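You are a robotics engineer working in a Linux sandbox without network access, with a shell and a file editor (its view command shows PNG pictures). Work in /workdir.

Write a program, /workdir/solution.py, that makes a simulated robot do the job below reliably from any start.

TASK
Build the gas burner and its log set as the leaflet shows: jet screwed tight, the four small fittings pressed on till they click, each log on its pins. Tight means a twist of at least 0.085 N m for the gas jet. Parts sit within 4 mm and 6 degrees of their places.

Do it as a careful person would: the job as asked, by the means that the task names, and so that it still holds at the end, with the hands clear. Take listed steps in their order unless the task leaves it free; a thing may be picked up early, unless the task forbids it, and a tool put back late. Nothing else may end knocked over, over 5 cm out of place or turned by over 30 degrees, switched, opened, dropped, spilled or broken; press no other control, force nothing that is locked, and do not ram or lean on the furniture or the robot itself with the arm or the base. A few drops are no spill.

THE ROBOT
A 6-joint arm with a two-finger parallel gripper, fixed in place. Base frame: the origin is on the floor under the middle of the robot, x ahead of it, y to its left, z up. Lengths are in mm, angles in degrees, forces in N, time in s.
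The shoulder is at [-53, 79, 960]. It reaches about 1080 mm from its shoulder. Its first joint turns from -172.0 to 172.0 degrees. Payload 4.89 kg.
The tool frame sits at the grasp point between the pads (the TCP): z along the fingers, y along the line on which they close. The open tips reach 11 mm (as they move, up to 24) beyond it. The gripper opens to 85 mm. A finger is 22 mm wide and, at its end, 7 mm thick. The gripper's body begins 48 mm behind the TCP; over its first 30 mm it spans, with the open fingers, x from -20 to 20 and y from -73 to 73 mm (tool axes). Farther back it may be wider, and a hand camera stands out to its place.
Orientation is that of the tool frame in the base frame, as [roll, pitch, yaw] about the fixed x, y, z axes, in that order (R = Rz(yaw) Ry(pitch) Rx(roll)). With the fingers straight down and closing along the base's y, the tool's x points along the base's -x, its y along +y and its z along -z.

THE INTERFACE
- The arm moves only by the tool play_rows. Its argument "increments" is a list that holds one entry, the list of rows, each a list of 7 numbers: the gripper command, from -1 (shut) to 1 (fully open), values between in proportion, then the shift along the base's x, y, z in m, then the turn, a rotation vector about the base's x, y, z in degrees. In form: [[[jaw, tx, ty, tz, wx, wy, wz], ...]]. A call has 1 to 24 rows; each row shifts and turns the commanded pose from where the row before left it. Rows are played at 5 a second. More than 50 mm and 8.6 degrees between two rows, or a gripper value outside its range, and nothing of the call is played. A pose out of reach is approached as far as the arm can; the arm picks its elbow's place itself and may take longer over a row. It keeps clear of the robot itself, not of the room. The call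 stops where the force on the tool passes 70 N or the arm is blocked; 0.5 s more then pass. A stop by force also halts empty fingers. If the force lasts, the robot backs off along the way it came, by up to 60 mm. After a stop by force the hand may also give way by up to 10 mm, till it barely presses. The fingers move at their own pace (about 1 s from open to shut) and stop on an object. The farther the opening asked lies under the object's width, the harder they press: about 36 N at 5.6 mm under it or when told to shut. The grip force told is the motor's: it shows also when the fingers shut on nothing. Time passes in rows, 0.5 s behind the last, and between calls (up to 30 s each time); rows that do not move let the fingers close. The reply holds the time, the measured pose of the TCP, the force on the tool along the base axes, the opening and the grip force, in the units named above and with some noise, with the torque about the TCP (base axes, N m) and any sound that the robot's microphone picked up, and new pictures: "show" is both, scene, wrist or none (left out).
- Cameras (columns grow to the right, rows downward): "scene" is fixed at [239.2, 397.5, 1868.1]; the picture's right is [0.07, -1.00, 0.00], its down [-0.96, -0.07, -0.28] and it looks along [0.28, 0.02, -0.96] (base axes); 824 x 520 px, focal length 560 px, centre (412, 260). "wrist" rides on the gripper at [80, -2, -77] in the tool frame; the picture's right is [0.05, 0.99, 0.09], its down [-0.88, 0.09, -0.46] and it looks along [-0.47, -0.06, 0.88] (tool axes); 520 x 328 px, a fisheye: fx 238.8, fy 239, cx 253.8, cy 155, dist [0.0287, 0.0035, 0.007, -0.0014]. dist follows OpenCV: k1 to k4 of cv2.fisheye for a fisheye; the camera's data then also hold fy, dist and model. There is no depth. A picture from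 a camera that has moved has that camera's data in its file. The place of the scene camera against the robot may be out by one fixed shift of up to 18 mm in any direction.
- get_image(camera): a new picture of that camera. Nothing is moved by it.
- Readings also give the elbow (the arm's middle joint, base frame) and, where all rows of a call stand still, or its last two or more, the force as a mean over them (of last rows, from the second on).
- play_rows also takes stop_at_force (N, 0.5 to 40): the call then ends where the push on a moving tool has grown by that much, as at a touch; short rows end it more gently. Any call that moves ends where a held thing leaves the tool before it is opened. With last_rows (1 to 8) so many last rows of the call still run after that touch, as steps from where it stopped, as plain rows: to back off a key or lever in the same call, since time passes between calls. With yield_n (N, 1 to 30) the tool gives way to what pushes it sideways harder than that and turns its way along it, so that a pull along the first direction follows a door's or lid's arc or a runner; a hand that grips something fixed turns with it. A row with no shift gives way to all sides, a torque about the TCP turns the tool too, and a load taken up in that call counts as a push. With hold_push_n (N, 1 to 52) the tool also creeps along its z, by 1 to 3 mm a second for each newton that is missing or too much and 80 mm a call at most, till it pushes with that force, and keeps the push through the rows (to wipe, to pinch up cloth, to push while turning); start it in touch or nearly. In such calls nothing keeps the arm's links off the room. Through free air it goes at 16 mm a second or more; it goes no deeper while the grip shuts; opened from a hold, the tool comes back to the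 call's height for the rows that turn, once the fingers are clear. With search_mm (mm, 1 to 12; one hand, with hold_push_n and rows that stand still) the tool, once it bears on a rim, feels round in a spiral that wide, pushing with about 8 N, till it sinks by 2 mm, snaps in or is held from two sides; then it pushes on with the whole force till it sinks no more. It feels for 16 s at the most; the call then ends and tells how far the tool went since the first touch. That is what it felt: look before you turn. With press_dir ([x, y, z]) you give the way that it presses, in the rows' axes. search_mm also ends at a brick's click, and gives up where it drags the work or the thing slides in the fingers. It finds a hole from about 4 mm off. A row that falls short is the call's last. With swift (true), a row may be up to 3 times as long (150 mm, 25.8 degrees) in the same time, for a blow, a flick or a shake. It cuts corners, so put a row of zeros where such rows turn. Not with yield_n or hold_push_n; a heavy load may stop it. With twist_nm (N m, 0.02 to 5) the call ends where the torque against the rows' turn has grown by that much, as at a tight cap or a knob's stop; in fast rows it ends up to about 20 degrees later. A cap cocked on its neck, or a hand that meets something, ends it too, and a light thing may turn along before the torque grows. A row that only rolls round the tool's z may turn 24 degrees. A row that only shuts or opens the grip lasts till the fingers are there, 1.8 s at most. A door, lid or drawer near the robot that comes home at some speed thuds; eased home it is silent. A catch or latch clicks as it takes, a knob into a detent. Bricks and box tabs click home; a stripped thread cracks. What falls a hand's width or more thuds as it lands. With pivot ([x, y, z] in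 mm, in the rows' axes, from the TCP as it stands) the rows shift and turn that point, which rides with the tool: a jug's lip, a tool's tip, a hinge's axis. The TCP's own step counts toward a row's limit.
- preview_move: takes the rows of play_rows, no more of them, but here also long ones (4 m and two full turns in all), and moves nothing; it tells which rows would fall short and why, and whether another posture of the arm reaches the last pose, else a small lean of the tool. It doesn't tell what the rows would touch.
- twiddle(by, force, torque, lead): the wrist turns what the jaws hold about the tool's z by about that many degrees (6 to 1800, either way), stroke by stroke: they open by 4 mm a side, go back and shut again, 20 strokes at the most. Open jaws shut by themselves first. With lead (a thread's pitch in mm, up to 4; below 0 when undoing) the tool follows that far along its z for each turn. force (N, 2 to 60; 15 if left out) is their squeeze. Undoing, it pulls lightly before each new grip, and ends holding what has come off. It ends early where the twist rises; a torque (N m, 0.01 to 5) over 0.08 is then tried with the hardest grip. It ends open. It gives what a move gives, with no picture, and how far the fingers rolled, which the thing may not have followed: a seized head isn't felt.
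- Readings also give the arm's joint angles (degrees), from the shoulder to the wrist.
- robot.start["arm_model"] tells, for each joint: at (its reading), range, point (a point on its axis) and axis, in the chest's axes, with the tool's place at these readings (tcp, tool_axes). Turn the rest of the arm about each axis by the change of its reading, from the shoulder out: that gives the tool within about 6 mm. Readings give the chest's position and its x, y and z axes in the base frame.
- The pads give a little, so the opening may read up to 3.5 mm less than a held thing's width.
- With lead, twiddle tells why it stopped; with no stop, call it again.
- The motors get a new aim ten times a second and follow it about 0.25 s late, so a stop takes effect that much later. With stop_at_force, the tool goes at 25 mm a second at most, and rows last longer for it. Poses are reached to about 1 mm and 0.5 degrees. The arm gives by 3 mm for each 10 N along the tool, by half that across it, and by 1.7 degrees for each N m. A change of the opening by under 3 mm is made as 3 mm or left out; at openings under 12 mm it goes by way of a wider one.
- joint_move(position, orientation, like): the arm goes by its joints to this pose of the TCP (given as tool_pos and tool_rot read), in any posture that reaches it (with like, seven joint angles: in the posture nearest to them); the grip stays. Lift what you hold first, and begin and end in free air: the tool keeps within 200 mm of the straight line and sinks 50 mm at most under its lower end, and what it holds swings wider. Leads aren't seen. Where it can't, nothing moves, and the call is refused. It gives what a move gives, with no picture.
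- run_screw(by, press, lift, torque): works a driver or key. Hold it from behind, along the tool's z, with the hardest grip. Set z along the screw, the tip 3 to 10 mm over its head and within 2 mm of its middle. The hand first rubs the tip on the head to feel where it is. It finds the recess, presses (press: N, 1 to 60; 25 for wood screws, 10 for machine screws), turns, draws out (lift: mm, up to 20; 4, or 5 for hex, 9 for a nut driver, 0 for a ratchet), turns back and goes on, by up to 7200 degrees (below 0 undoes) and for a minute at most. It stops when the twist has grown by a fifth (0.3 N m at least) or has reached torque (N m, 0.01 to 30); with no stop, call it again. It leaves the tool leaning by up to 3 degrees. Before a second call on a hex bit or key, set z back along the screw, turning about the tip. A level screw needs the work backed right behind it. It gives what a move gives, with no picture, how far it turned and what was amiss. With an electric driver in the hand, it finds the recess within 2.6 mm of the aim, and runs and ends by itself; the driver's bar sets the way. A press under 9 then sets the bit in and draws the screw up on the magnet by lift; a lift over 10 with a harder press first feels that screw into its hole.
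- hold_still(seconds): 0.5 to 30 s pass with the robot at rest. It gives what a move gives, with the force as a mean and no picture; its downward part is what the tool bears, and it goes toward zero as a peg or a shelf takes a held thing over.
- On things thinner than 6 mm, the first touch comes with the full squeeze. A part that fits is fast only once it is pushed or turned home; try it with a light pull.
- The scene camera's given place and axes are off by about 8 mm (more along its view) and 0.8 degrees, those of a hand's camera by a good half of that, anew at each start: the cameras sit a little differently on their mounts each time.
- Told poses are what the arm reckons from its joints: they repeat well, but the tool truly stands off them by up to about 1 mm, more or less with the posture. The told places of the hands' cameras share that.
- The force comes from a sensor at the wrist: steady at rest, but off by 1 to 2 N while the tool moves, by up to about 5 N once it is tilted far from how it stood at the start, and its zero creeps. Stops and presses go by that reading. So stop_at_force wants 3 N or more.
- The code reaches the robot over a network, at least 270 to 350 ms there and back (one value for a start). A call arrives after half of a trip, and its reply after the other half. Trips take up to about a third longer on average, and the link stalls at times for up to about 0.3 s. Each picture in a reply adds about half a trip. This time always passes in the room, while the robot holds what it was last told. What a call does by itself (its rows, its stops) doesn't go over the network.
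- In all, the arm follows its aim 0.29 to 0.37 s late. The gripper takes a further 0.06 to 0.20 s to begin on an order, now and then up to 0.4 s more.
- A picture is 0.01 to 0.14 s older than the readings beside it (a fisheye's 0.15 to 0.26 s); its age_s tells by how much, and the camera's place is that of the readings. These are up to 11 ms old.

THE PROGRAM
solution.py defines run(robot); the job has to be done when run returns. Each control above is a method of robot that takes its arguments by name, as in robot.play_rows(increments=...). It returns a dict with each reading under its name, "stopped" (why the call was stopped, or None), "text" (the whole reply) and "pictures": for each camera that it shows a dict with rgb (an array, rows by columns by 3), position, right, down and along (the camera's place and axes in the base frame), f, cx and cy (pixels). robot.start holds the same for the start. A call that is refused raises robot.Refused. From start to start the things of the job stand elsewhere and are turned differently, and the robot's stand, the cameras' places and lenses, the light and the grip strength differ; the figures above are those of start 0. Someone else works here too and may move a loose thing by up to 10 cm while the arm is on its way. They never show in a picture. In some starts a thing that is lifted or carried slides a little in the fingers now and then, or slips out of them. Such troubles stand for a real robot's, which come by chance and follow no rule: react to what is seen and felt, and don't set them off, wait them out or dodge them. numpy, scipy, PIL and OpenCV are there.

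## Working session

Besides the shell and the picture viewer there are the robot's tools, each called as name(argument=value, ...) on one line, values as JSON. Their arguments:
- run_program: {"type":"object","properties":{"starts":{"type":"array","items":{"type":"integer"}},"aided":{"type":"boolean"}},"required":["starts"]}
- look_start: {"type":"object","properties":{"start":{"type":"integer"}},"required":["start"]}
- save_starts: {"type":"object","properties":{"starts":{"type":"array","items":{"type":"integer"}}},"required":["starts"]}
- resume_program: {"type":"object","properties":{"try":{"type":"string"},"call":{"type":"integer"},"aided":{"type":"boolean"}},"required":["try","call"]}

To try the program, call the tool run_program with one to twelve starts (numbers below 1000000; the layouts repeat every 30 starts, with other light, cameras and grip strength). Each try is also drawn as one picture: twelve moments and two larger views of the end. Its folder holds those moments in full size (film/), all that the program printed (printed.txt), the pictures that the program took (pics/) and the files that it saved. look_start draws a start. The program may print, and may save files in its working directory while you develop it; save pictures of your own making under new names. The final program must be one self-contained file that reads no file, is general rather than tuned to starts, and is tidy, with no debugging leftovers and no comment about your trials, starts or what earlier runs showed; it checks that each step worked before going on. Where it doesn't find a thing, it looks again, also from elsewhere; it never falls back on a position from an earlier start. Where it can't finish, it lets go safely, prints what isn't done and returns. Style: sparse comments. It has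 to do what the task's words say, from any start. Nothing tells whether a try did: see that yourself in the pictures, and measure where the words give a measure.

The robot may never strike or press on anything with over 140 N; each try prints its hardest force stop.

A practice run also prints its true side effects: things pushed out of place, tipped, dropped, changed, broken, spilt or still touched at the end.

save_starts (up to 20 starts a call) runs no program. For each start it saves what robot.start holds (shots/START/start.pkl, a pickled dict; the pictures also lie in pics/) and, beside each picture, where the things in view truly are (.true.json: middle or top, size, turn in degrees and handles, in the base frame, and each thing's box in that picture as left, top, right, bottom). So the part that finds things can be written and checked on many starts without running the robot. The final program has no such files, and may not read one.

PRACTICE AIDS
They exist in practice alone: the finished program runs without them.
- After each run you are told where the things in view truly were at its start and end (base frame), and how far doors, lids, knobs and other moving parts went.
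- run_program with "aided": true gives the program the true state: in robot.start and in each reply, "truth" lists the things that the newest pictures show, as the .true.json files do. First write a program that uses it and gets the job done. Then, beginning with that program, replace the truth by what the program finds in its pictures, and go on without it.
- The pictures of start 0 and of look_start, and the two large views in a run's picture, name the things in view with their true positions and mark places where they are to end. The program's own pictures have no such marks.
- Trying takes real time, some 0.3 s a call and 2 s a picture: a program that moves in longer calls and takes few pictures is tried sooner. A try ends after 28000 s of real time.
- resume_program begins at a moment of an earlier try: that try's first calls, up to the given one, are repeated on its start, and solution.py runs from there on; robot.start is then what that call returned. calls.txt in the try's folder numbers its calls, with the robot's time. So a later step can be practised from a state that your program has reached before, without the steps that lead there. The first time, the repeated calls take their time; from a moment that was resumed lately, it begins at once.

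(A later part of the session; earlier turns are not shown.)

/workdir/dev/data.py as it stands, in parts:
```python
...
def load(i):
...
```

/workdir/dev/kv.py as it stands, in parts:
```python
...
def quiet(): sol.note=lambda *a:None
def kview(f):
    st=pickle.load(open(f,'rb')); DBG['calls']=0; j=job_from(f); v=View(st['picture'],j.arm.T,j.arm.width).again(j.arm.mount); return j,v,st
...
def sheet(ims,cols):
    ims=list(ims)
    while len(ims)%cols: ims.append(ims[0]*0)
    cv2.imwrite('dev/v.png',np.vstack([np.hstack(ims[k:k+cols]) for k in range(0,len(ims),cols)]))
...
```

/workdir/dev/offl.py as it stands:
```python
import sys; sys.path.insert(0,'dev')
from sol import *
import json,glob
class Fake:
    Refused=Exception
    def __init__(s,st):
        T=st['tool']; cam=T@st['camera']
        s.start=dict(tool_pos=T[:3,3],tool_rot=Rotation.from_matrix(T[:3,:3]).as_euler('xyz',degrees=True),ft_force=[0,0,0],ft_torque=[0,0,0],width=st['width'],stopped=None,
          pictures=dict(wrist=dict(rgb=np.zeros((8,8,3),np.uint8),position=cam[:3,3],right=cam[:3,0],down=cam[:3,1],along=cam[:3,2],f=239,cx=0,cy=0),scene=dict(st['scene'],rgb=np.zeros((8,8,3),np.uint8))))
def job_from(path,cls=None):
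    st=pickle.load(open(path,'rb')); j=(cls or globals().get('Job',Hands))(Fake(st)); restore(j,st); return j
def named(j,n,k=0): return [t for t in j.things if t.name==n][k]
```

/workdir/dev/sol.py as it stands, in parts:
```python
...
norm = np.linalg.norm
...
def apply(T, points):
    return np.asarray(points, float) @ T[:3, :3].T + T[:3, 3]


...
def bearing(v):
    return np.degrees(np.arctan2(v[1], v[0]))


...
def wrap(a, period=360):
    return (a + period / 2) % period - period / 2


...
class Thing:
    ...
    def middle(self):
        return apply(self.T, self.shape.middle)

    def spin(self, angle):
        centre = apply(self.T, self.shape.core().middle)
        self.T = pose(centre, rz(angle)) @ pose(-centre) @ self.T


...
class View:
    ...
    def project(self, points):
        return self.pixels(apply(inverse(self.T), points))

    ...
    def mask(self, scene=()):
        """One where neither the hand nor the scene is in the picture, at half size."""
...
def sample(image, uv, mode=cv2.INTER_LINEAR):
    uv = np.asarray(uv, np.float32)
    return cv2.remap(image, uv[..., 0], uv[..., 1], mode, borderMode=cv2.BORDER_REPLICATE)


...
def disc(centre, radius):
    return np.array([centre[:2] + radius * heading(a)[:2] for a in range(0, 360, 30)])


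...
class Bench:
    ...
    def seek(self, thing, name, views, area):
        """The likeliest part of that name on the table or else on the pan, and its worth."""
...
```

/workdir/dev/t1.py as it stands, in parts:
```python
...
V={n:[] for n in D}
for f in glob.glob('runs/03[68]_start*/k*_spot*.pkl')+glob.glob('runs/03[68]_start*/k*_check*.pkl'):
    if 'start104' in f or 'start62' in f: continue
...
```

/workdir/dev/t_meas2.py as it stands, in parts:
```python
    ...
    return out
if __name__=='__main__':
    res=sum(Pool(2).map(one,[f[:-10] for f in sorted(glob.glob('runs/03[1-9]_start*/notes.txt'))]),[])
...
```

run_program(starts=[177,180,182,184,185,187,189,190,193,196,198,199], aided=true)

```text
start 177: the program ran to its end; ended at 1274 s after 552 calls; force stops 0; side effects: none; picture: runs/049_start177/film.png
truly, at the start (base frame, mm): burner bar middle [239.0, 804.0, 757.0], turned 67.0 degrees; grate bar middle [619.0, 598.0, 781.0], turned 140.0 degrees; grate bar middle [684.0, 460.0, 781.0], turned -48.0 degrees; oak log middle [75.0, 910.0, 767.0], turned 56.0 degrees; ash log middle [134.0, 848.0, 767.0], turned 44.0 degrees; birch log middle [804.0, 609.0, 754.0], turned 136.0 degrees; charred log middle [716.0, 399.0, 754.0], turned 36.0 degrees; birch log middle [758.0, 563.0, 754.0], turned 149.0 degrees; gas jet middle [801.0, 459.0, 752.0], turned -81.0 degrees; pilot hood middle [834.0, 325.0, 751.0], turned -64.0 degrees; spark electrode middle [876.0, 498.0, 751.0], turned 178.0 degrees; flame sensor middle [712.0, 681.0, 749.0], turned 154.0 degrees; igniter button middle [585.0, 406.0, 753.0], turned -179.0 degrees; wooden rest middle [258.0, 847.0, 746.0], turned -26.0 degrees
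truly, at the end (base frame, mm): burner bar middle [451.0, 709.0, 787.0], turned -32.0 degrees; grate bar middle [386.0, 750.0, 797.0], turned -32.0 degrees; grate bar middle [521.0, 665.0, 797.0], turned -32.0 degrees; oak log middle [477.0, 745.0, 839.0], turned 148.0 degrees; ash log middle [430.0, 669.0, 839.0], turned 147.0 degrees; birch log middle [519.0, 665.0, 860.0], turned 33.0 degrees; charred log middle [454.0, 707.0, 860.0], turned 58.0 degrees; birch log middle [387.0, 749.0, 860.0], turned -97.0 degrees; pilot hood middle [326.0, 665.0, 780.0], turned 145.0 degrees; spark electrode middle [364.0, 641.0, 782.0], turned -31.0 degrees; flame sensor middle [402.0, 617.0, 784.0], turned -46.0 degrees; igniter button middle [491.0, 561.0, 773.0], turned 11.0 degrees; burner pan middle [444.0, 693.0, 767.0], turned -32.0 degrees; wooden rest middle [258.0, 846.0, 746.0], turned -26.0 degrees; leaflet middle [596.0, 958.0, 875.0], turned -24.0 degrees
gas jet: tightened with 0.29 N m
burner bar: the part slipped out of the fingers
birch log: the part slipped out of the fingers
The burner and its log set are built.

start 180: the program ran to its end; ended at 1247 s after 536 calls; force stops 0; side effects: none; picture: runs/049_start180/film.png
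truly, at the start (base frame, mm): burner bar middle [358.0, 583.0, 753.0], turned 38.0 degrees; grate bar middle [644.0, 172.0, 777.0], turned -55.0 degrees; grate bar middle [684.0, 84.0, 777.0], turned 147.0 degrees; oak log middle [347.0, 880.0, 763.0], turned 57.0 degrees; ash log middle [300.0, 670.0, 763.0], turned -119.0 degrees; birch log middle [758.0, 82.0, 750.0], turned -135.0 degrees; charred log middle [733.0, 479.0, 750.0], turned 140.0 degrees; birch log middle [863.0, 312.0, 750.0], turned -46.0 degrees; gas jet middle [510.0, 183.0, 748.0], turned 144.0 degrees; pilot hood middle [882.0, 36.0, 747.0], turned 69.0 degrees; spark electrode middle [790.0, 294.0, 747.0], turned -168.0 degrees; flame sensor middle [486.0, 270.0, 745.0], turned -173.0 degrees; igniter button middle [564.0, 219.0, 749.0], turned -146.0 degrees; wooden rest middle [341.0, 561.0, 742.0], turned -49.0 degrees; burner pan middle [541.0, 431.0, 763.0], turned -52.0 degrees
truly, at the end (base frame, mm): burner bar middle [553.0, 444.0, 783.0], turned -52.0 degrees; grate bar middle [507.0, 505.0, 793.0], turned 128.0 degrees; grate bar middle [604.0, 379.0, 793.0], turned 128.0 degrees; oak log middle [591.0, 470.0, 835.0], turned -52.0 degrees; ash log middle [520.0, 414.0, 835.0], turned 128.0 degrees; birch log middle [603.0, 380.0, 856.0], turned 13.0 degrees; charred log middle [555.0, 442.0, 856.0], turned -142.0 degrees; birch log middle [507.0, 504.0, 856.0], turned 63.0 degrees; pilot hood middle [421.0, 446.0, 776.0], turned 142.0 degrees; spark electrode middle [448.0, 410.0, 778.0], turned -78.0 degrees; flame sensor middle [476.0, 374.0, 780.0], turned -67.0 degrees; igniter button middle [540.0, 291.0, 769.0], turned 160.0 degrees; burner pan middle [541.0, 431.0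, 763.0], turned -52.0 degrees; wooden rest middle [341.0, 561.0, 742.0], turned -49.0 degrees; leaflet middle [828.0, 665.0, 871.0], turned -56.0 degrees
gas jet: tightened with 0.33 N m
flame sensor: the part slipped out of the fingers
flame sensor: the part slipped out of the fingers
grate bar: the part slipped out of the fingers
The burner and its log set are built.

start 182: the program ran to its end; ended at 1058 s after 459 calls; force stops 0; side effects: none; picture: runs/049_start182/film.png
truly, at the start (base frame, mm): burner bar middle [621.0, -212.0, 745.0], turned -49.0 degrees; grate bar middle [278.0, -549.0, 770.0], turned -114.0 degrees; grate bar middle [167.0, -612.0, 770.0], turned -167.0 degrees; oak log middle [894.0, -83.0, 755.0], turned -26.0 degrees; ash log middle [738.0, -119.0, 755.0], turned 136.0 degrees; birch log middle [106.0, -766.0, 743.0], turned -167.0 degrees; charred log middle [472.0, -781.0, 743.0], turned -139.0 degrees; birch log middle [331.0, -725.0, 743.0], turned -135.0 degrees; gas jet middle [55.0, -673.0, 740.0], turned 7.0 degrees; pilot hood middle [279.0, -381.0, 739.0], turned 104.0 degrees; spark electrode middle [400.0, -631.0, 739.0], turned -2.0 degrees; flame sensor middle [285.0, -486.0, 738.0], turned 137.0 degrees; igniter button middle [495.0, -630.0, 741.0], turned -89.0 degrees; burner pan middle [506.0, -397.0, 756.0], turned -133.0 degrees
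truly, at the end (base frame, mm): burner bar middle [521.0, -407.0, 776.0], turned -133.0 degrees; grate bar middle [574.0, -350.0, 786.0], turned -133.0 degrees; grate bar middle [465.0, -468.0, 786.0], turned 48.0 degrees; oak log middle [553.0, -440.0, 827.0], turned 48.0 degrees; ash log middle [486.0, -379.0, 827.0], turned -133.0 degrees; birch log middle [466.0, -468.0, 849.0], turned -67.0 degrees; charred log middle [520.0, -409.0, 849.0], turned -42.0 degrees; birch log middle [574.0, -351.0, 849.0], turned -17.0 degrees; pilot hood middle [500.0, -276.0, 769.0], turned 62.0 degrees; spark electrode middle [470.0, -309.0, 771.0], turned -176.0 degrees; flame sensor middle [439.0, -342.0, 773.0], turned 167.0 degrees; igniter button middle [368.0, -420.0, 761.0], turned 92.0 degrees; burner pan middle [506.0, -397.0, 756.0], turned -133.0 degrees; wooden rest middle [660.0, -229.0, 735.0], turned -152.0 degrees; leaflet middle [767.0, -570.0, 863.0], turned -123.0 degrees
gas jet: tightened with 0.50 N m
The burner and its log set are built.

start 184: the program ran to its end; ended at 1242 s after 564 calls; force stops 0; side effects: none; picture: runs/049_start184/film.png
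truly, at the start (base frame, mm): burner bar middle [254.0, 711.0, 748.0], turned 64.0 degrees; grate bar middle [676.0, 516.0, 772.0], turned -44.0 degrees; grate bar middle [650.0, 369.0, 772.0], turned -34.0 degrees; oak log middle [165.0, 747.0, 758.0], turned 59.0 degrees; ash log middle [-33.0, 827.0, 758.0], turned 174.0 degrees; birch log middle [820.0, 342.0, 745.0], turned -57.0 degrees; charred log middle [814.0, 648.0, 745.0], turned -135.0 degrees; birch log middle [644.0, 716.0, 745.0], turned 145.0 degrees; gas jet middle [402.0, 471.0, 743.0], turned 125.0 degrees; pilot hood middle [686.0, 279.0, 742.0], turned -31.0 degrees; spark electrode middle [751.0, 471.0, 742.0], turned 71.0 degrees; flame sensor middle [443.0, 777.0, 740.0], turned 38.0 degrees; igniter button middle [468.0, 386.0, 744.0], turned -63.0 degrees; burner pan middle [432.0, 622.0, 758.0], turned -30.0 degrees
truly, at the end (base frame, mm): burner bar middle [438.0, 639.0, 778.0], turned -30.0 degrees; grate bar middle [372.0, 678.0, 788.0], turned -30.0 degrees; grate bar middle [510.0, 598.0, 788.0], turned 150.0 degrees; oak log middle [463.0, 676.0, 830.0], turned -30.0 degrees; ash log middle [418.0, 599.0, 830.0], turned 150.0 degrees; birch log middle [510.0, 598.0, 851.0], turned 35.0 degrees; charred log middle [441.0, 637.0, 851.0], turned 60.0 degrees; birch log middle [372.0, 678.0, 851.0], turned 85.0 degrees; pilot hood middle [315.0, 590.0, 771.0], turned -180.0 degrees; spark electrode middle [354.0, 568.0, 773.0], turned -44.0 degrees; flame sensor middle [393.0, 545.0, 775.0], turned -46.0 degrees; igniter button middle [483.0, 492.0, 764.0], turned 8.0 degrees; burner pan middle [432.0, 622.0, 758.0], turned -30.0 degrees; wooden rest middle [245.0, 727.0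, 737.0], turned -30.0 degrees; leaflet middle [563.0, 960.0, 866.0], turned -33.0 degrees
gas jet: tightened with 0.23 N m
The burner and its log set are built.

start 185: the program ran to its end; ended at 1119 s after 480 calls; force stops 0; side effects: none; picture: runs/049_start185/film.png
truly, at the start (base frame, mm): burner bar middle [681.0, 19.0, 759.0], turned 146.0 degrees; grate bar middle [328.0, -330.0, 785.0], turned -114.0 degrees; grate bar middle [300.0, -400.0, 785.0], turned -124.0 degrees; oak log middle [783.0, 66.0, 771.0], turned -51.0 degrees; ash log middle [762.0, 196.0, 771.0], turned -38.0 degrees; birch log middle [357.0, -261.0, 758.0], turned -47.0 degrees; charred log middle [292.0, -538.0, 758.0], turned -74.0 degrees; birch log middle [457.0, -414.0, 758.0], turned 73.0 degrees; gas jet middle [183.0, -446.0, 756.0], turned 139.0 degrees; pilot hood middle [575.0, -569.0, 755.0], turned -44.0 degrees; spark electrode middle [446.0, -82.0, 755.0], turned -58.0 degrees; flame sensor middle [373.0, -476.0, 753.0], turned -141.0 degrees; igniter button middle [603.0, -410.0, 757.0], turned 127.0 degrees; burner pan middle [576.0, -167.0, 771.0], turned -126.0 degrees
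truly, at the end (base frame, mm): burner bar middle [591.0, -175.0, 791.0], turned -126.0 degrees; grate bar middle [637.0, -113.0, 801.0], turned -127.0 degrees; grate bar middle [542.0, -242.0, 801.0], turned -127.0 degrees; oak log middle [626.0, -205.0, 843.0], turned 54.0 degrees; ash log middle [553.0, -151.0, 843.0], turned -126.0 degrees; birch log middle [637.0, -115.0, 864.0], turned -11.0 degrees; charred log middle [591.0, -178.0, 864.0], turned -36.0 degrees; birch log middle [543.0, -241.0, 864.0], turned -61.0 degrees; gas jet middle [662.0, -79.0, 778.0], turned 53.0 degrees; pilot hood middle [556.0, -47.0, 784.0], turned 99.0 degrees; spark electrode middle [530.0, -83.0, 786.0], turned -34.0 degrees; flame sensor middle [503.0, -120.0, 788.0], turned -126.0 degrees; igniter button middle [441.0, -204.0, 777.0], turned -39.0 degrees; burner pan middle [576.0, -167.0, 771.0], turned -126.0 degrees; wooden rest middle [708.0, 32.0, 750.0], turned -139.0 degrees; leaflet middle [913.0, -320.0, 879.0], turned -131.0 degrees
gas jet: tightened with 0.37 N m
The burner and its log set are built.

start 187: the program ran to its end; ended at 1037 s after 455 calls; force stops 0; side effects: none; picture: runs/049_start187/film.png
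truly, at the start (base frame, mm): burner bar middle [143.0, 701.0, 758.0], turned 56.0 degrees; grate bar middle [50.0, 926.0, 782.0], turned 159.0 degrees; grate bar middle [547.0, 395.0, 782.0], turned -25.0 degrees; oak log middle [58.0, 765.0, 768.0], turned 63.0 degrees; ash log middle [371.0, 397.0, 768.0], turned -39.0 degrees; birch log middle [810.0, 532.0, 755.0], turned 122.0 degrees; charred log middle [619.0, 299.0, 755.0], turned 32.0 degrees; birch log middle [695.0, 433.0, 755.0], turned 48.0 degrees; gas jet middle [497.0, 758.0, 753.0], turned -125.0 degrees; pilot hood middle [605.0, 514.0, 752.0], turned -140.0 degrees; spark electrode middle [722.0, 273.0, 752.0], turned -31.0 degrees; flame sensor middle [609.0, 367.0, 750.0], turned -85.0 degrees; igniter button middle [585.0, 633.0, 754.0], turned 140.0 degrees; burner pan middle [388.0, 612.0, 768.0], turned -43.0 degrees
truly, at the end (base frame, mm): burner bar middle [398.0, 627.0, 788.0], turned -43.0 degrees; grate bar middle [458.0, 571.0, 798.0], turned -43.0 degrees; grate bar middle [341.0, 680.0, 798.0], turned 137.0 degrees; oak log middle [430.0, 658.0, 840.0], turned 137.0 degrees; ash log middle [369.0, 593.0, 840.0], turned 137.0 degrees; birch log middle [457.0, 571.0, 861.0], turned -158.0 degrees; charred log middle [400.0, 625.0, 861.0], turned 47.0 degrees; birch log middle [342.0, 679.0, 861.0], turned -108.0 degrees; pilot hood middle [267.0, 607.0, 781.0], turned 153.0 degrees; spark electrode middle [299.0, 577.0, 783.0], turned -43.0 degrees; flame sensor middle [332.0, 546.0, 785.0], turned -59.0 degrees; igniter button middle [409.0, 474.0, 774.0], turned 83.0 degrees; burner pan middle [388.0, 612.0, 768.0], turned -43.0 degrees; wooden rest middle [135.0, 681.0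, 747.0], turned -42.0 degrees; leaflet middle [651.0, 838.0, 876.0], turned -35.0 degrees
gas jet: tightened with 0.35 N m
The burner and its log set are built.

start 189: the program ran to its end; ended at 1219 s after 521 calls; force stops 0; side effects: none; picture: runs/049_start189/film.png
truly, at the start (base frame, mm): burner bar middle [634.0, -267.0, 763.0], turned 128.0 degrees; grate bar middle [250.0, -287.0, 787.0], turned 138.0 degrees; grate bar middle [192.0, -524.0, 787.0], turned -76.0 degrees; oak log middle [879.0, -64.0, 773.0], turned -66.0 degrees; ash log middle [676.0, -134.0, 773.0], turned -22.0 degrees; birch log middle [63.0, -568.0, 760.0], turned -35.0 degrees; charred log middle [444.0, -772.0, 760.0], turned 126.0 degrees; birch log middle [244.0, -737.0, 760.0], turned -30.0 degrees; gas jet middle [232.0, -406.0, 758.0], turned -159.0 degrees; pilot hood middle [168.0, -481.0, 757.0], turned -151.0 degrees; spark electrode middle [290.0, -619.0, 757.0], turned -32.0 degrees; flame sensor middle [119.0, -647.0, 755.0], turned 147.0 degrees; igniter button middle [396.0, -584.0, 759.0], turned -145.0 degrees; wooden rest middle [617.0, -228.0, 752.0], turned -132.0 degrees; burner pan middle [445.0, -361.0, 773.0], turned -139.0 degrees
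truly, at the end (base frame, mm): burner bar middle [459.0, -373.0, 793.0], turned -139.0 degrees; grate bar middle [517.0, -323.0, 803.0], turned 41.0 degrees; grate bar middle [396.0, -427.0, 803.0], turned 41.0 degrees; oak log middle [486.0, -409.0, 845.0], turned -139.0 degrees; ash log middle [428.0, -341.0, 845.0], turned -139.0 degrees; birch log middle [397.0, -427.0, 866.0], turned -75.0 degrees; charred log middle [457.0, -375.0, 866.0], turned -49.0 degrees; birch log middle [516.0, -323.0, 866.0], turned -24.0 degrees; pilot hood middle [453.0, -240.0, 786.0], turned 70.0 degrees; spark electrode middle [419.0, -270.0, 788.0], turned -134.0 degrees; flame sensor middle [385.0, -299.0, 790.0], turned -123.0 degrees; igniter button middle [305.0, -367.0, 779.0], turned -71.0 degrees; burner pan middle [445.0, -361.0, 773.0], turned -139.0 degrees; wooden rest middle [617.0, -228.0, 752.0], turned -132.0 degrees; leaflet middle [735.0, -578.0, 881.0], turned -142.0 degrees
gas jet: tightened with 0.30 N m
flame sensor: the part slipped out of the fingers
birch log: the part slipped out of the fingers
The burner and its log set are built.

start 190: the program ran to its end; ended at 1103 s after 461 calls; force stops 0; side effects: none; picture: runs/049_start190/film.png
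truly, at the start (base frame, mm): burner bar middle [370.0, 830.0, 757.0], turned 59.0 degrees; grate bar middle [623.0, 268.0, 780.0], turned 55.0 degrees; grate bar middle [632.0, 412.0, 780.0], turned -27.0 degrees; oak log middle [276.0, 836.0, 766.0], turned -114.0 degrees; ash log middle [142.0, 882.0, 766.0], turned -155.0 degrees; birch log middle [801.0, 264.0, 753.0], turned -115.0 degrees; charred log middle [746.0, 512.0, 753.0], turned 121.0 degrees; birch log middle [903.0, 524.0, 753.0], turned -53.0 degrees; gas jet middle [730.0, 700.0, 751.0], turned -30.0 degrees; pilot hood middle [628.0, 693.0, 750.0], turned -23.0 degrees; spark electrode middle [504.0, 371.0, 750.0], turned -83.0 degrees; flame sensor middle [350.0, 502.0, 749.0], turned -158.0 degrees; igniter button middle [454.0, 405.0, 752.0], turned -121.0 degrees
truly, at the end (base frame, mm): burner bar middle [506.0, 631.0, 787.0], turned -53.0 degrees; grate bar middle [556.0, 565.0, 796.0], turned -53.0 degrees; grate bar middle [460.0, 693.0, 796.0], turned -53.0 degrees; oak log middle [544.0, 656.0, 838.0], turned 127.0 degrees; ash log middle [473.0, 602.0, 838.0], turned -53.0 degrees; birch log middle [555.0, 567.0, 859.0], turned 12.0 degrees; charred log middle [508.0, 629.0, 859.0], turned 37.0 degrees; birch log middle [461.0, 693.0, 859.0], turned -118.0 degrees; pilot hood middle [374.0, 635.0, 780.0], turned -54.0 degrees; spark electrode middle [401.0, 599.0, 782.0], turned -55.0 degrees; flame sensor middle [428.0, 563.0, 784.0], turned -84.0 degrees; igniter button middle [491.0, 479.0, 772.0], turned 65.0 degrees; burner pan middle [495.0, 619.0, 766.0], turned -53.0 degrees; wooden rest middle [358.0, 819.0, 745.0], turned -24.0 degrees; leaflet middle [756.0, 847.0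, 874.0], turned -35.0 degrees
gas jet: tightened with 0.22 N m
The burner and its log set are built.

start 193: the program ran to its end; ended at 1017 s after 456 calls; force stops 0; side effects: none; picture: runs/049_start193/film.png
truly, at the start (base frame, mm): burner bar middle [414.0, 654.0, 746.0], turned 40.0 degrees; grate bar middle [826.0, 402.0, 770.0], turned 59.0 degrees; grate bar middle [685.0, 131.0, 770.0], turned -63.0 degrees; oak log middle [346.0, 740.0, 756.0], turned 41.0 degrees; ash log middle [259.0, 877.0, 756.0], turned -28.0 degrees; birch log middle [801.0, 221.0, 743.0], turned 148.0 degrees; charred log middle [721.0, 51.0, 743.0], turned -8.0 degrees; birch log middle [856.0, 261.0, 743.0], turned -50.0 degrees; gas jet middle [584.0, 152.0, 741.0], turned -81.0 degrees; pilot hood middle [703.0, 351.0, 740.0], turned 34.0 degrees; spark electrode middle [820.0, 73.0, 740.0], turned -14.0 degrees; flame sensor middle [446.0, 273.0, 738.0], turned -65.0 degrees; igniter button middle [614.0, 286.0, 742.0], turned 59.0 degrees; burner pan middle [521.0, 469.0, 756.0], turned -51.0 degrees; wooden rest middle [430.0, 685.0, 735.0], turned -42.0 degrees; leaflet middle [697.0, 740.0, 864.0], turned -49.0 degrees
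truly, at the end (base frame, mm): burner bar middle [533.0, 481.0, 776.0], turned -51.0 degrees; grate bar middle [484.0, 542.0, 786.0], turned -51.0 degrees; grate bar middle [585.0, 417.0, 786.0], turned -51.0 degrees; oak log middle [570.0, 508.0, 828.0], turned -51.0 degrees; ash log middle [500.0, 451.0, 828.0], turned -51.0 degrees; birch log middle [485.0, 541.0, 849.0], turned 64.0 degrees; charred log middle [534.0, 480.0, 849.0], turned 39.0 degrees; birch log middle [584.0, 418.0, 849.0], turned 14.0 degrees; pilot hood middle [400.0, 480.0, 769.0], turned 142.0 degrees; spark electrode middle [428.0, 445.0, 771.0], turned -97.0 degrees; flame sensor middle [456.0, 410.0, 773.0], turned -81.0 degrees; igniter button middle [523.0, 328.0, 762.0], turned 115.0 degrees; burner pan middle [520.0, 468.0, 756.0], turned -51.0 degrees; wooden rest middle [430.0, 685.0, 735.0], turned -42.0 degrees; leaflet middle [697.0, 740.0, 864.0], turned -49.0 degrees
gas jet: tightened with 0.28 N m
The burner and its log set are built.

start 196: the program ran to its end; ended at 1026 s after 434 calls; force stops 0; side effects: none; picture: runs/049_start196/film.png
truly, at the start (base frame, mm): burner bar middle [393.0, 725.0, 759.0], turned 38.0 degrees; grate bar middle [701.0, 342.0, 783.0], turned 117.0 degrees; grate bar middle [715.0, 283.0, 783.0], turned -58.0 degrees; oak log middle [397.0, 853.0, 768.0], turned 33.0 degrees; ash log middle [168.0, 814.0, 768.0], turned -157.0 degrees; birch log middle [848.0, 224.0, 756.0], turned -38.0 degrees; charred log middle [891.0, 531.0, 756.0], turned -15.0 degrees; birch log middle [869.0, 383.0, 756.0], turned -48.0 degrees; gas jet middle [596.0, 290.0, 753.0], turned 171.0 degrees; pilot hood middle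 [404.0, 404.0, 752.0], turned -40.0 degrees; spark electrode middle [769.0, 485.0, 752.0], turned 19.0 degrees; flame sensor middle [524.0, 295.0, 751.0], turned 131.0 degrees; igniter button middle [717.0, 200.0, 754.0], turned 39.0 degrees
truly, at the end (base frame, mm): burner bar middle [549.0, 541.0, 789.0], turned -59.0 degrees; grate bar middle [509.0, 607.0, 799.0], turned -59.0 degrees; grate bar middle [591.0, 470.0, 799.0], turned -59.0 degrees; oak log middle [588.0, 562.0, 840.0], turned 121.0 degrees; ash log middle [511.0, 516.0, 840.0], turned -59.0 degrees; birch log middle [591.0, 472.0, 862.0], turned 6.0 degrees; charred log middle [549.0, 539.0, 862.0], turned -149.0 degrees; birch log middle [509.0, 607.0, 862.0], turned 56.0 degrees; pilot hood middle [417.0, 558.0, 782.0], turned 144.0 degrees; spark electrode middle [440.0, 520.0, 784.0], turned -74.0 degrees; flame sensor middle [464.0, 481.0, 786.0], turned -78.0 degrees; igniter button middle [517.0, 391.0, 774.0], turned 162.0 degrees; burner pan middle [535.0, 530.0, 769.0], turned -59.0 degrees; wooden rest middle [386.0, 744.0, 748.0], turned -57.0 degrees; leaflet middle [763.0, 851.0, 876.0], turned -48.0 degrees
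gas jet: tightened with 0.36 N m
The burner and its log set are built.

start 198: the program ran to its end; ended at 1089 s after 468 calls; force stops 0; side effects: none; picture: runs/049_start198/film.png
truly, at the start (base frame, mm): burner bar middle [252.0, 752.0, 749.0], turned 64.0 degrees; grate bar middle [559.0, 347.0, 773.0], turned -42.0 degrees; grate bar middle [21.0, 855.0, 773.0], turned -28.0 degrees; oak log middle [175.0, 797.0, 759.0], turned 57.0 degrees; ash log middle [784.0, 365.0, 759.0], turned 127.0 degrees; birch log middle [695.0, 267.0, 746.0], turned 123.0 degrees; charred log middle [838.0, 602.0, 746.0], turned 119.0 degrees; birch log middle [713.0, 654.0, 746.0], turned 39.0 degrees; gas jet middle [586.0, 499.0, 744.0], turned 100.0 degrees; pilot hood middle [316.0, 457.0, 743.0], turned 118.0 degrees; spark electrode middle [375.0, 416.0, 743.0], turned -116.0 degrees; flame sensor middle [515.0, 708.0, 741.0], turned 129.0 degrees; igniter button middle [490.0, 382.0, 745.0], turned 133.0 degrees; wooden rest middle [255.0, 767.0, 738.0], turned -35.0 degrees
truly, at the end (base frame, mm): burner bar middle [412.0, 618.0, 779.0], turned -36.0 degrees; grate bar middle [350.0, 663.0, 789.0], turned -36.0 degrees; grate bar middle [479.0, 570.0, 789.0], turned -36.0 degrees; oak log middle [441.0, 653.0, 831.0], turned 144.0 degrees; ash log middle [388.0, 580.0, 831.0], turned -36.0 degrees; birch log middle [478.0, 571.0, 852.0], turned -151.0 degrees; charred log middle [414.0, 616.0, 852.0], turned -126.0 degrees; birch log middle [351.0, 663.0, 852.0], turned 79.0 degrees; pilot hood middle [285.0, 581.0, 772.0], turned 160.0 degrees; spark electrode middle [321.0, 555.0, 774.0], turned -36.0 degrees; flame sensor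 middle [358.0, 529.0, 776.0], turned -51.0 degrees; igniter button middle [443.0, 468.0, 765.0], turned -85.0 degrees; burner pan middle [404.0, 602.0, 759.0], turned -36.0 degrees; wooden rest middle [255.0, 767.0, 738.0], turned -35.0 degrees; leaflet middle [529.0, 900.0, 867.0], turned -30.0 degrees
gas jet: tightened with 0.23 N m
birch log: the part does not sit in the fingers as it should
The burner and its log set are built.

start 199: the program ran to its end; ended at 1103 s after 497 calls; force stops 0; side effects: none; picture: runs/049_start199/film.png
truly, at the start (base frame, mm): burner bar middle [337.0, 788.0, 761.0], turned 53.0 degrees; grate bar middle [662.0, 330.0, 784.0], turned -32.0 degrees; grate bar middle [807.0, 340.0, 784.0], turned -136.0 degrees; oak log middle [147.0, 861.0, 770.0], turned 60.0 degrees; ash log middle [247.0, 812.0, 770.0], turned -114.0 degrees; birch log middle [719.0, 229.0, 757.0], turned 70.0 degrees; charred log middle [751.0, 583.0, 757.0], turned 21.0 degrees; birch log middle [829.0, 397.0, 757.0], turned -46.0 degrees; gas jet middle [570.0, 275.0, 755.0], turned -17.0 degrees; pilot hood middle [536.0, 367.0, 754.0], turned 24.0 degrees; spark electrode middle [604.0, 355.0, 754.0], turned 126.0 degrees; flame sensor middle [472.0, 401.0, 752.0], turned -61.0 degrees; igniter button middle [788.0, 223.0, 756.0], turned 44.0 degrees
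truly, at the end (base frame, mm): burner bar middle [494.0, 630.0, 790.0], turned -45.0 degrees; grate bar middle [439.0, 684.0, 800.0], turned -45.0 degrees; grate bar middle [553.0, 573.0, 800.0], turned 136.0 degrees; oak log middle [528.0, 661.0, 842.0], turned -44.0 degrees; ash log middle [465.0, 597.0, 842.0], turned -44.0 degrees; birch log middle [552.0, 573.0, 863.0], turned -160.0 degrees; charred log middle [496.0, 628.0, 863.0], turned -134.0 degrees; birch log middle [439.0, 685.0, 863.0], turned -109.0 degrees; pilot hood middle [362.0, 614.0, 783.0], turned 165.0 degrees; spark electrode middle [394.0, 583.0, 785.0], turned -45.0 degrees; flame sensor middle [426.0, 551.0, 787.0], turned -70.0 degrees; igniter button middle [501.0, 477.0, 776.0], turned 28.0 degrees; burner pan middle [483.0, 616.0, 770.0], turned -45.0 degrees; wooden rest middle [368.0, 805.0, 749.0], turned -40.0 degrees; leaflet middle [708.0, 881.0, 878.0], turned -47.0 degrees
gas jet: tightened with 0.29 N m
The burner and its log set are built.
```

```bash
cd /workdir && dev/sum.sh 049
```

```text
== 049_start177 ga f <78 stopped in row 5: the held thing left the tool; the comman>
   [78 burner bar the part slipped out of the fingers] f bu pi f sp f fl ig gr.54 gr (spot@389 0.51) as oa bi f <469 stopped in row 3: the held thing left the tool; the comman>
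   [469 birch log the part slipped out of the fingers] (spot@478 0.0) RAKE@493 bi ch
   [552 [('birch log', np.float64(1.7), 0.0, 180)] 1.75]
== 049_start180 (spot@30 0.0) ga bu.71 pi sp <197 stopped in row 14: the held thing left the tool; the comma>
   [197 flame sensor the part slipped out of the fingers] <212 stopped in row 4: the held thing left the tool; the comman>
   [212 flame sensor the part slipped out of the fingers] fl ig <296 stopped in row 4: the held thing left the tool; the comman>
   [296 grate bar the part slipped out of the fingers]
   [312 in the way grate bar] f f gr gr as oa bi bi ch JUDGE ok 1.67
== 049_start182 ga bu pi sp f fl ig gr gr as oa bi bi ch JUDGE ok 1.82
== 049_start184 (spot@30 0.0) ga f bu f pi f sp f fl ig gr gr as oa f bi bi ch JUDGE ok 1.64
== 049_start185 ga bu pi (spot@141 0.0) f sp f fl ig gr gr (spot@352 0.46) as (reg@386 0.63) oa.68 bi bi ch JUDGE ok 1.97
== 049_start187 ga bu f pi sp fl ig gr gr as.53 oa bi (reg@421 0.64) bi ch JUDGE ok 1.80
== 049_start189 ga bu
   [85 in the way grate bar] f pi sp f <210 stopped in row 4: the held thing left the tool; the comman>
   [210 flame sensor the part slipped out of the fingers] fl ig gr gr as oa bi <415 stopped in row 5: the held thing left the tool; the comman>
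   [415 birch log the part slipped out of the fingers] (spot@424 0.0) f (last@442 0.34) (meas@450 0.26) bi ch
   [521 [('birch log', np.float64(1.2), 1.0, 180)] 1.90]
== 049_start190 f ga f bu pi sp fl ig gr gr as oa RAKE@387 bi bi ch JUDGE ok 1.78
== 049_start193 ga bu pi f sp fl ig gr gr as oa bi bi ch JUDGE ok 2.11
== 049_start196 ga bu.66 pi f sp fl ig gr gr (spot@306 0.35) (spot@313 0.44) (spot@315 0.39) as.49 (reg@354 0.59) (reg@357 0.60) oa.69 bi bi ch JUDGE ok 1.24
== 049_start198 ga f bu.68 pi sp fl ig gr gr as oa (meas@375 0.3)
   [375 birch log the part does not sit in the fingers as it should] (meas@379 0.31) (reg@401 0.58) bi bi RAKE@435 ch JUDGE ok 1.49
== 049_start199 ga f bu pi sp flx2 ig gr gr (last@357 0.53) as (reg@398 0.62) oa.64 (reg@438 0.64) bi bi ch JUDGE ok 2.06
```

```bash
cd /workdir && cat > dev/t_face.py <<'E'
from kv import *
import re
quiet()
def strips(pattern,names=('birch log','charred log')):
    for d in sorted(glob.glob(pattern)):
        for f in sorted(glob.glob(d+'/k*_spot*.pkl')):
            st=pickle.load(open(f,'rb')); k=int(f.split('spot')[1][:-4])
            if st['things'][k][0] not in names: continue
            j,v,st=kview(f); t=j.things[k]
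            u,w=j.seek(t,t.name,[v],disc(t.middle(),60))
            if w<0.8 or not st['truth']: continue
            tr=min(st['truth'][t.name],key=lambda x:norm(u.middle()-x['centre']))
            if norm(u.middle()-tr['centre'])>5: continue
            if abs(wrap(bearing(u.T[:3,0])-tr['yaw']))>90: u.spin(180)
            yield f,k,u,v,tr,j
if __name__=='__main__':
    ims=[]
    for p in ('runs/049_start177','runs/049_start189','runs/042_start90','runs/042_start107'):
        for f,k,u,v,tr,j in strips(p):
            x,y=np.meshgrid(np.arange(-80,80,1/3),np.arange(18,-18,-1/3))
            o=sample(v.rgb[:,:,::-1].copy(),v.project(apply(u.T,np.dstack([x,y,0*x+24.2]))),cv2.INTER_CUBIC)
            if 'char' in u.name: o=np.clip(o*3.5,0,255).astype(np.uint8)
            cv2.putText(o,f"{f[14:-4]} t{tr['tilt']}",(2,10),0,0.4,(0,0,255),1); ims.append(o)
    sheet(ims,3)
E
python3 dev/t_face.py
```

```text
(no output)
```

View /workdir/dev/v.png

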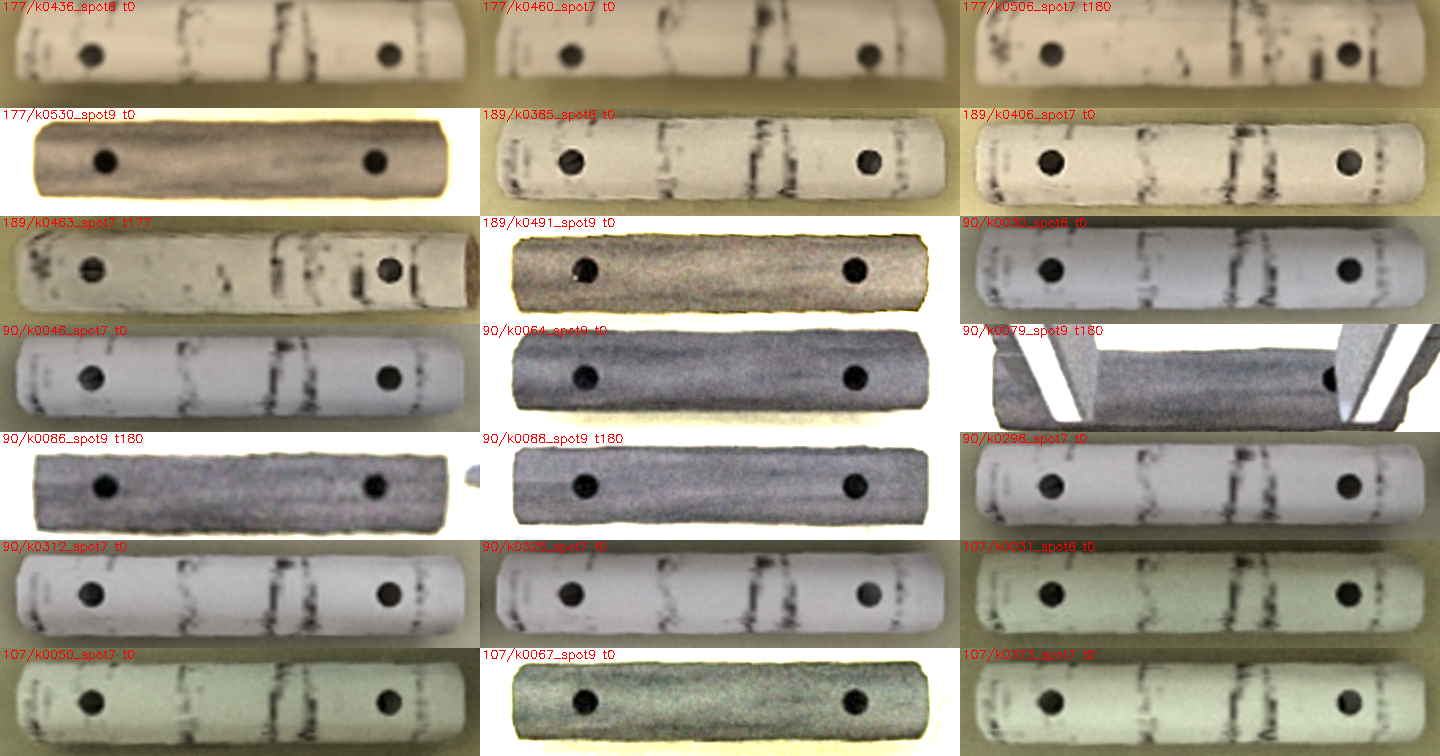

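```bash
cd /workdir && awk -F'[][ ]' '($2>=415 && $2<=470)' runs/049_start189/notes.txt | grep "spot\|fetch\|last\|measure\|gripped\|put" | cut -c1-150; cat > dev/t.py <<'E'
from t_face import *
out=[]
for p in (('runs/049_*','runs/042_*'),('runs/048_*','runs/044_*','runs/038_*'))[int(sys.argv[1])]:
    for f,k,u,v,tr,j in strips(p):
        x,y=np.meshgrid(np.arange(-80,80.1,1),np.arange(-14,14.1,1))
        uv=v.project(apply(u.T,np.dstack([x,y,np.minimum(24.2,10.8+np.sqrt(14.3**2-y*y))])))
        out.append((f,u.name,tr['tilt'],sample(v.shades[...,0].copy(),uv),sample(v.mask(),uv/2)))
pickle.dump(out,open(f'dev/face{sys.argv[1]}.pkl','wb'))
E
export OMP_NUM_THREADS=1; (python3 dev/t.py 0 & python3 dev/t.py 1; wait); cat > dev/t2.py <<'E'
import pickle,numpy as np,cv2,itertools
np.set_printoptions(precision=2,suppress=True,linewidth=200)
D=[e for k in (0,1) for e in pickle.load(open(f'dev/face{k}.pkl','rb')) if e[4][6:-6,20:-20].min()>0.99]
x,y=np.meshgrid(np.arange(-80,80.1,1),np.arange(-14,14.1,1))
for name in ('birch log','charred log'):
  print(name,sum(e[1]==name and e[2]<9 for e in D),sum(e[1]==name and e[2]>170 for e in D))
  for X,Y,sx,sy,mode in itertools.product((38,),(7,10),(1,3),(1,),('row','both','poly')):
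    def feat(e):
        a=cv2.GaussianBlur(e[3][14-Y:15+Y,80-X:81+X].copy(),(0,0),sx,sigmaY=sy)
        if mode=='poly':
            xx,yy=[m[14-Y:15+Y,80-X:81+X].ravel() for m in (x,y)]; A=np.c_[xx*0+1,xx,yy,yy*yy,xx*xx]
            a=a-(A@np.linalg.lstsq(A,a.ravel(),rcond=None)[0]).reshape(a.shape)
        else:
            a=a-a.mean(1,keepdims=True)
            if mode=='both': a=a-a.mean(0)
        return a/np.linalg.norm(a)
    T=[feat(e) for e in D if e[1]==name and e[2]<9]; B=[feat(e) for e in D if e[1]==name and e[2]>170]
    c=lambda a,b:max((a*b).sum(),(a*b[::-1,::-1]).sum())
    print(X,Y,sx,sy,mode,np.percentile([c(a,b) for a,b in itertools.combinations(T,2)],[0,2,10,50]),np.percentile([c(a,b) for a in T for b in B],[50,90,100]))
E
python3 dev/t2.py
```

```text
[415 978s cpu52]    > play_rows stopped in row 5: the held thing left the tool; the commanded pose is now the measured one {} [-0.2, -0.3, 0.2] 0.00
[424 1001s cpu52] spot birch log 0 None
[431 1019s cpu55] spot birch log 0.85 off [-0.2 -1.  -1.1] yaw -30.0 tilt 129
[438 1039s cpu58] spot birch log 0.89 off [-0.5 -0.4  0.8] yaw -30.0 tilt 129
[438 1039s cpu59] fetch birch log 8 4.85 [-107.  596.  781.  -20.   86.  101.] [  30.48 -632.77  753.81]
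[442 1053s cpu59] last look 0.34 [-0.92 -1.17 -0.  ] off [-1.5 -1.6  0.8] yaw -30.0 tilt 129
[446 1061s cpu59] gripped 30.00 [-0.5 -0.6  0.5] [-0.57 -0.17  0.1 ]
[450 1072s cpu61] measure 100 [0.1  0.21 0.08] [-0.01  0.03  0.18] 0.26 off [0.7 0.4 2.5] yaw 180.0 tilt 177
[454 1082s cpu61] put 0.00 [-0.3 -0.4  0.6]
[463 1105s cpu63] spot birch log 0.98 off [ 0.6  1.  -0.3] yaw 180.0 tilt 177
[467 1118s cpu63] last look 1.00 [-0.25 -0.43 -0.  ] off [ 0.3  0.6 -0.3] yaw 180.0 tilt 177
birch log 60 2
38 7 1 1 row [0.82 0.89 0.93 0.96] [0.55 0.65 0.69]
38 7 1 1 both [0.63 0.73 0.77 0.83] [0.06 0.08 0.12]
38 7 1 1 poly [0.91 0.93 0.94 0.96] [0.57 0.58 0.6 ]
38 7 3 1 row [0.68 0.81 0.89 0.95] [0.45 0.7  0.78]
38 7 3 1 both [0.39 0.6  0.71 0.83] [0.03 0.14 0.2 ]
38 7 3 1 poly [0.84 0.9  0.92 0.95] [0.51 0.53 0.57]
38 10 1 1 row [0.78 0.86 0.91 0.95] [0.42 0.56 0.63]
38 10 1 1 both [0.41 0.64 0.77 0.85] [-0.02  0.01  0.08]
38 10 1 1 poly [0.79 0.86 0.91 0.94] [0.44 0.48 0.5 ]
38 10 3 1 row [0.62 0.79 0.87 0.94] [0.33 0.61 0.73]
38 10 3 1 both [0.03 0.39 0.66 0.79] [-0.07  0.01  0.16]
38 10 3 1 poly [0.62 0.77 0.87 0.93] [0.36 0.41 0.44]
charred log 29 2
38 7 1 1 row [0.5  0.59 0.68 0.83] [-0.01  0.13  0.22]
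38 7 1 1 both [0.7  0.76 0.82 0.9 ] [0.07 0.17 0.24]
38 7 1 1 poly [0.73 0.78 0.81 0.89] [0.   0.09 0.14]
38 7 3 1 row [0.5  0.57 0.68 0.85] [0.   0.15 0.25]
38 7 3 1 both [0.71 0.79 0.86 0.93] [0.09 0.22 0.3 ]
38 7 3 1 poly [0.73 0.8  0.85 0.92] [0.01 0.13 0.17]
38 10 1 1 row [0.23 0.39 0.66 0.82] [0.09 0.23 0.38]
38 10 1 1 both [0.4  0.52 0.71 0.87] [0.09 0.19 0.29]
38 10 1 1 poly [0.36 0.51 0.64 0.86] [0.08 0.26 0.38]
38 10 3 1 row [0.2  0.38 0.67 0.84] [0.1  0.25 0.41]
38 10 3 1 both [0.4  0.54 0.75 0.9 ] [0.1  0.21 0.32]
38 10 3 1 poly [0.35 0.51 0.65 0.89] [0.08 0.28 0.42]
```

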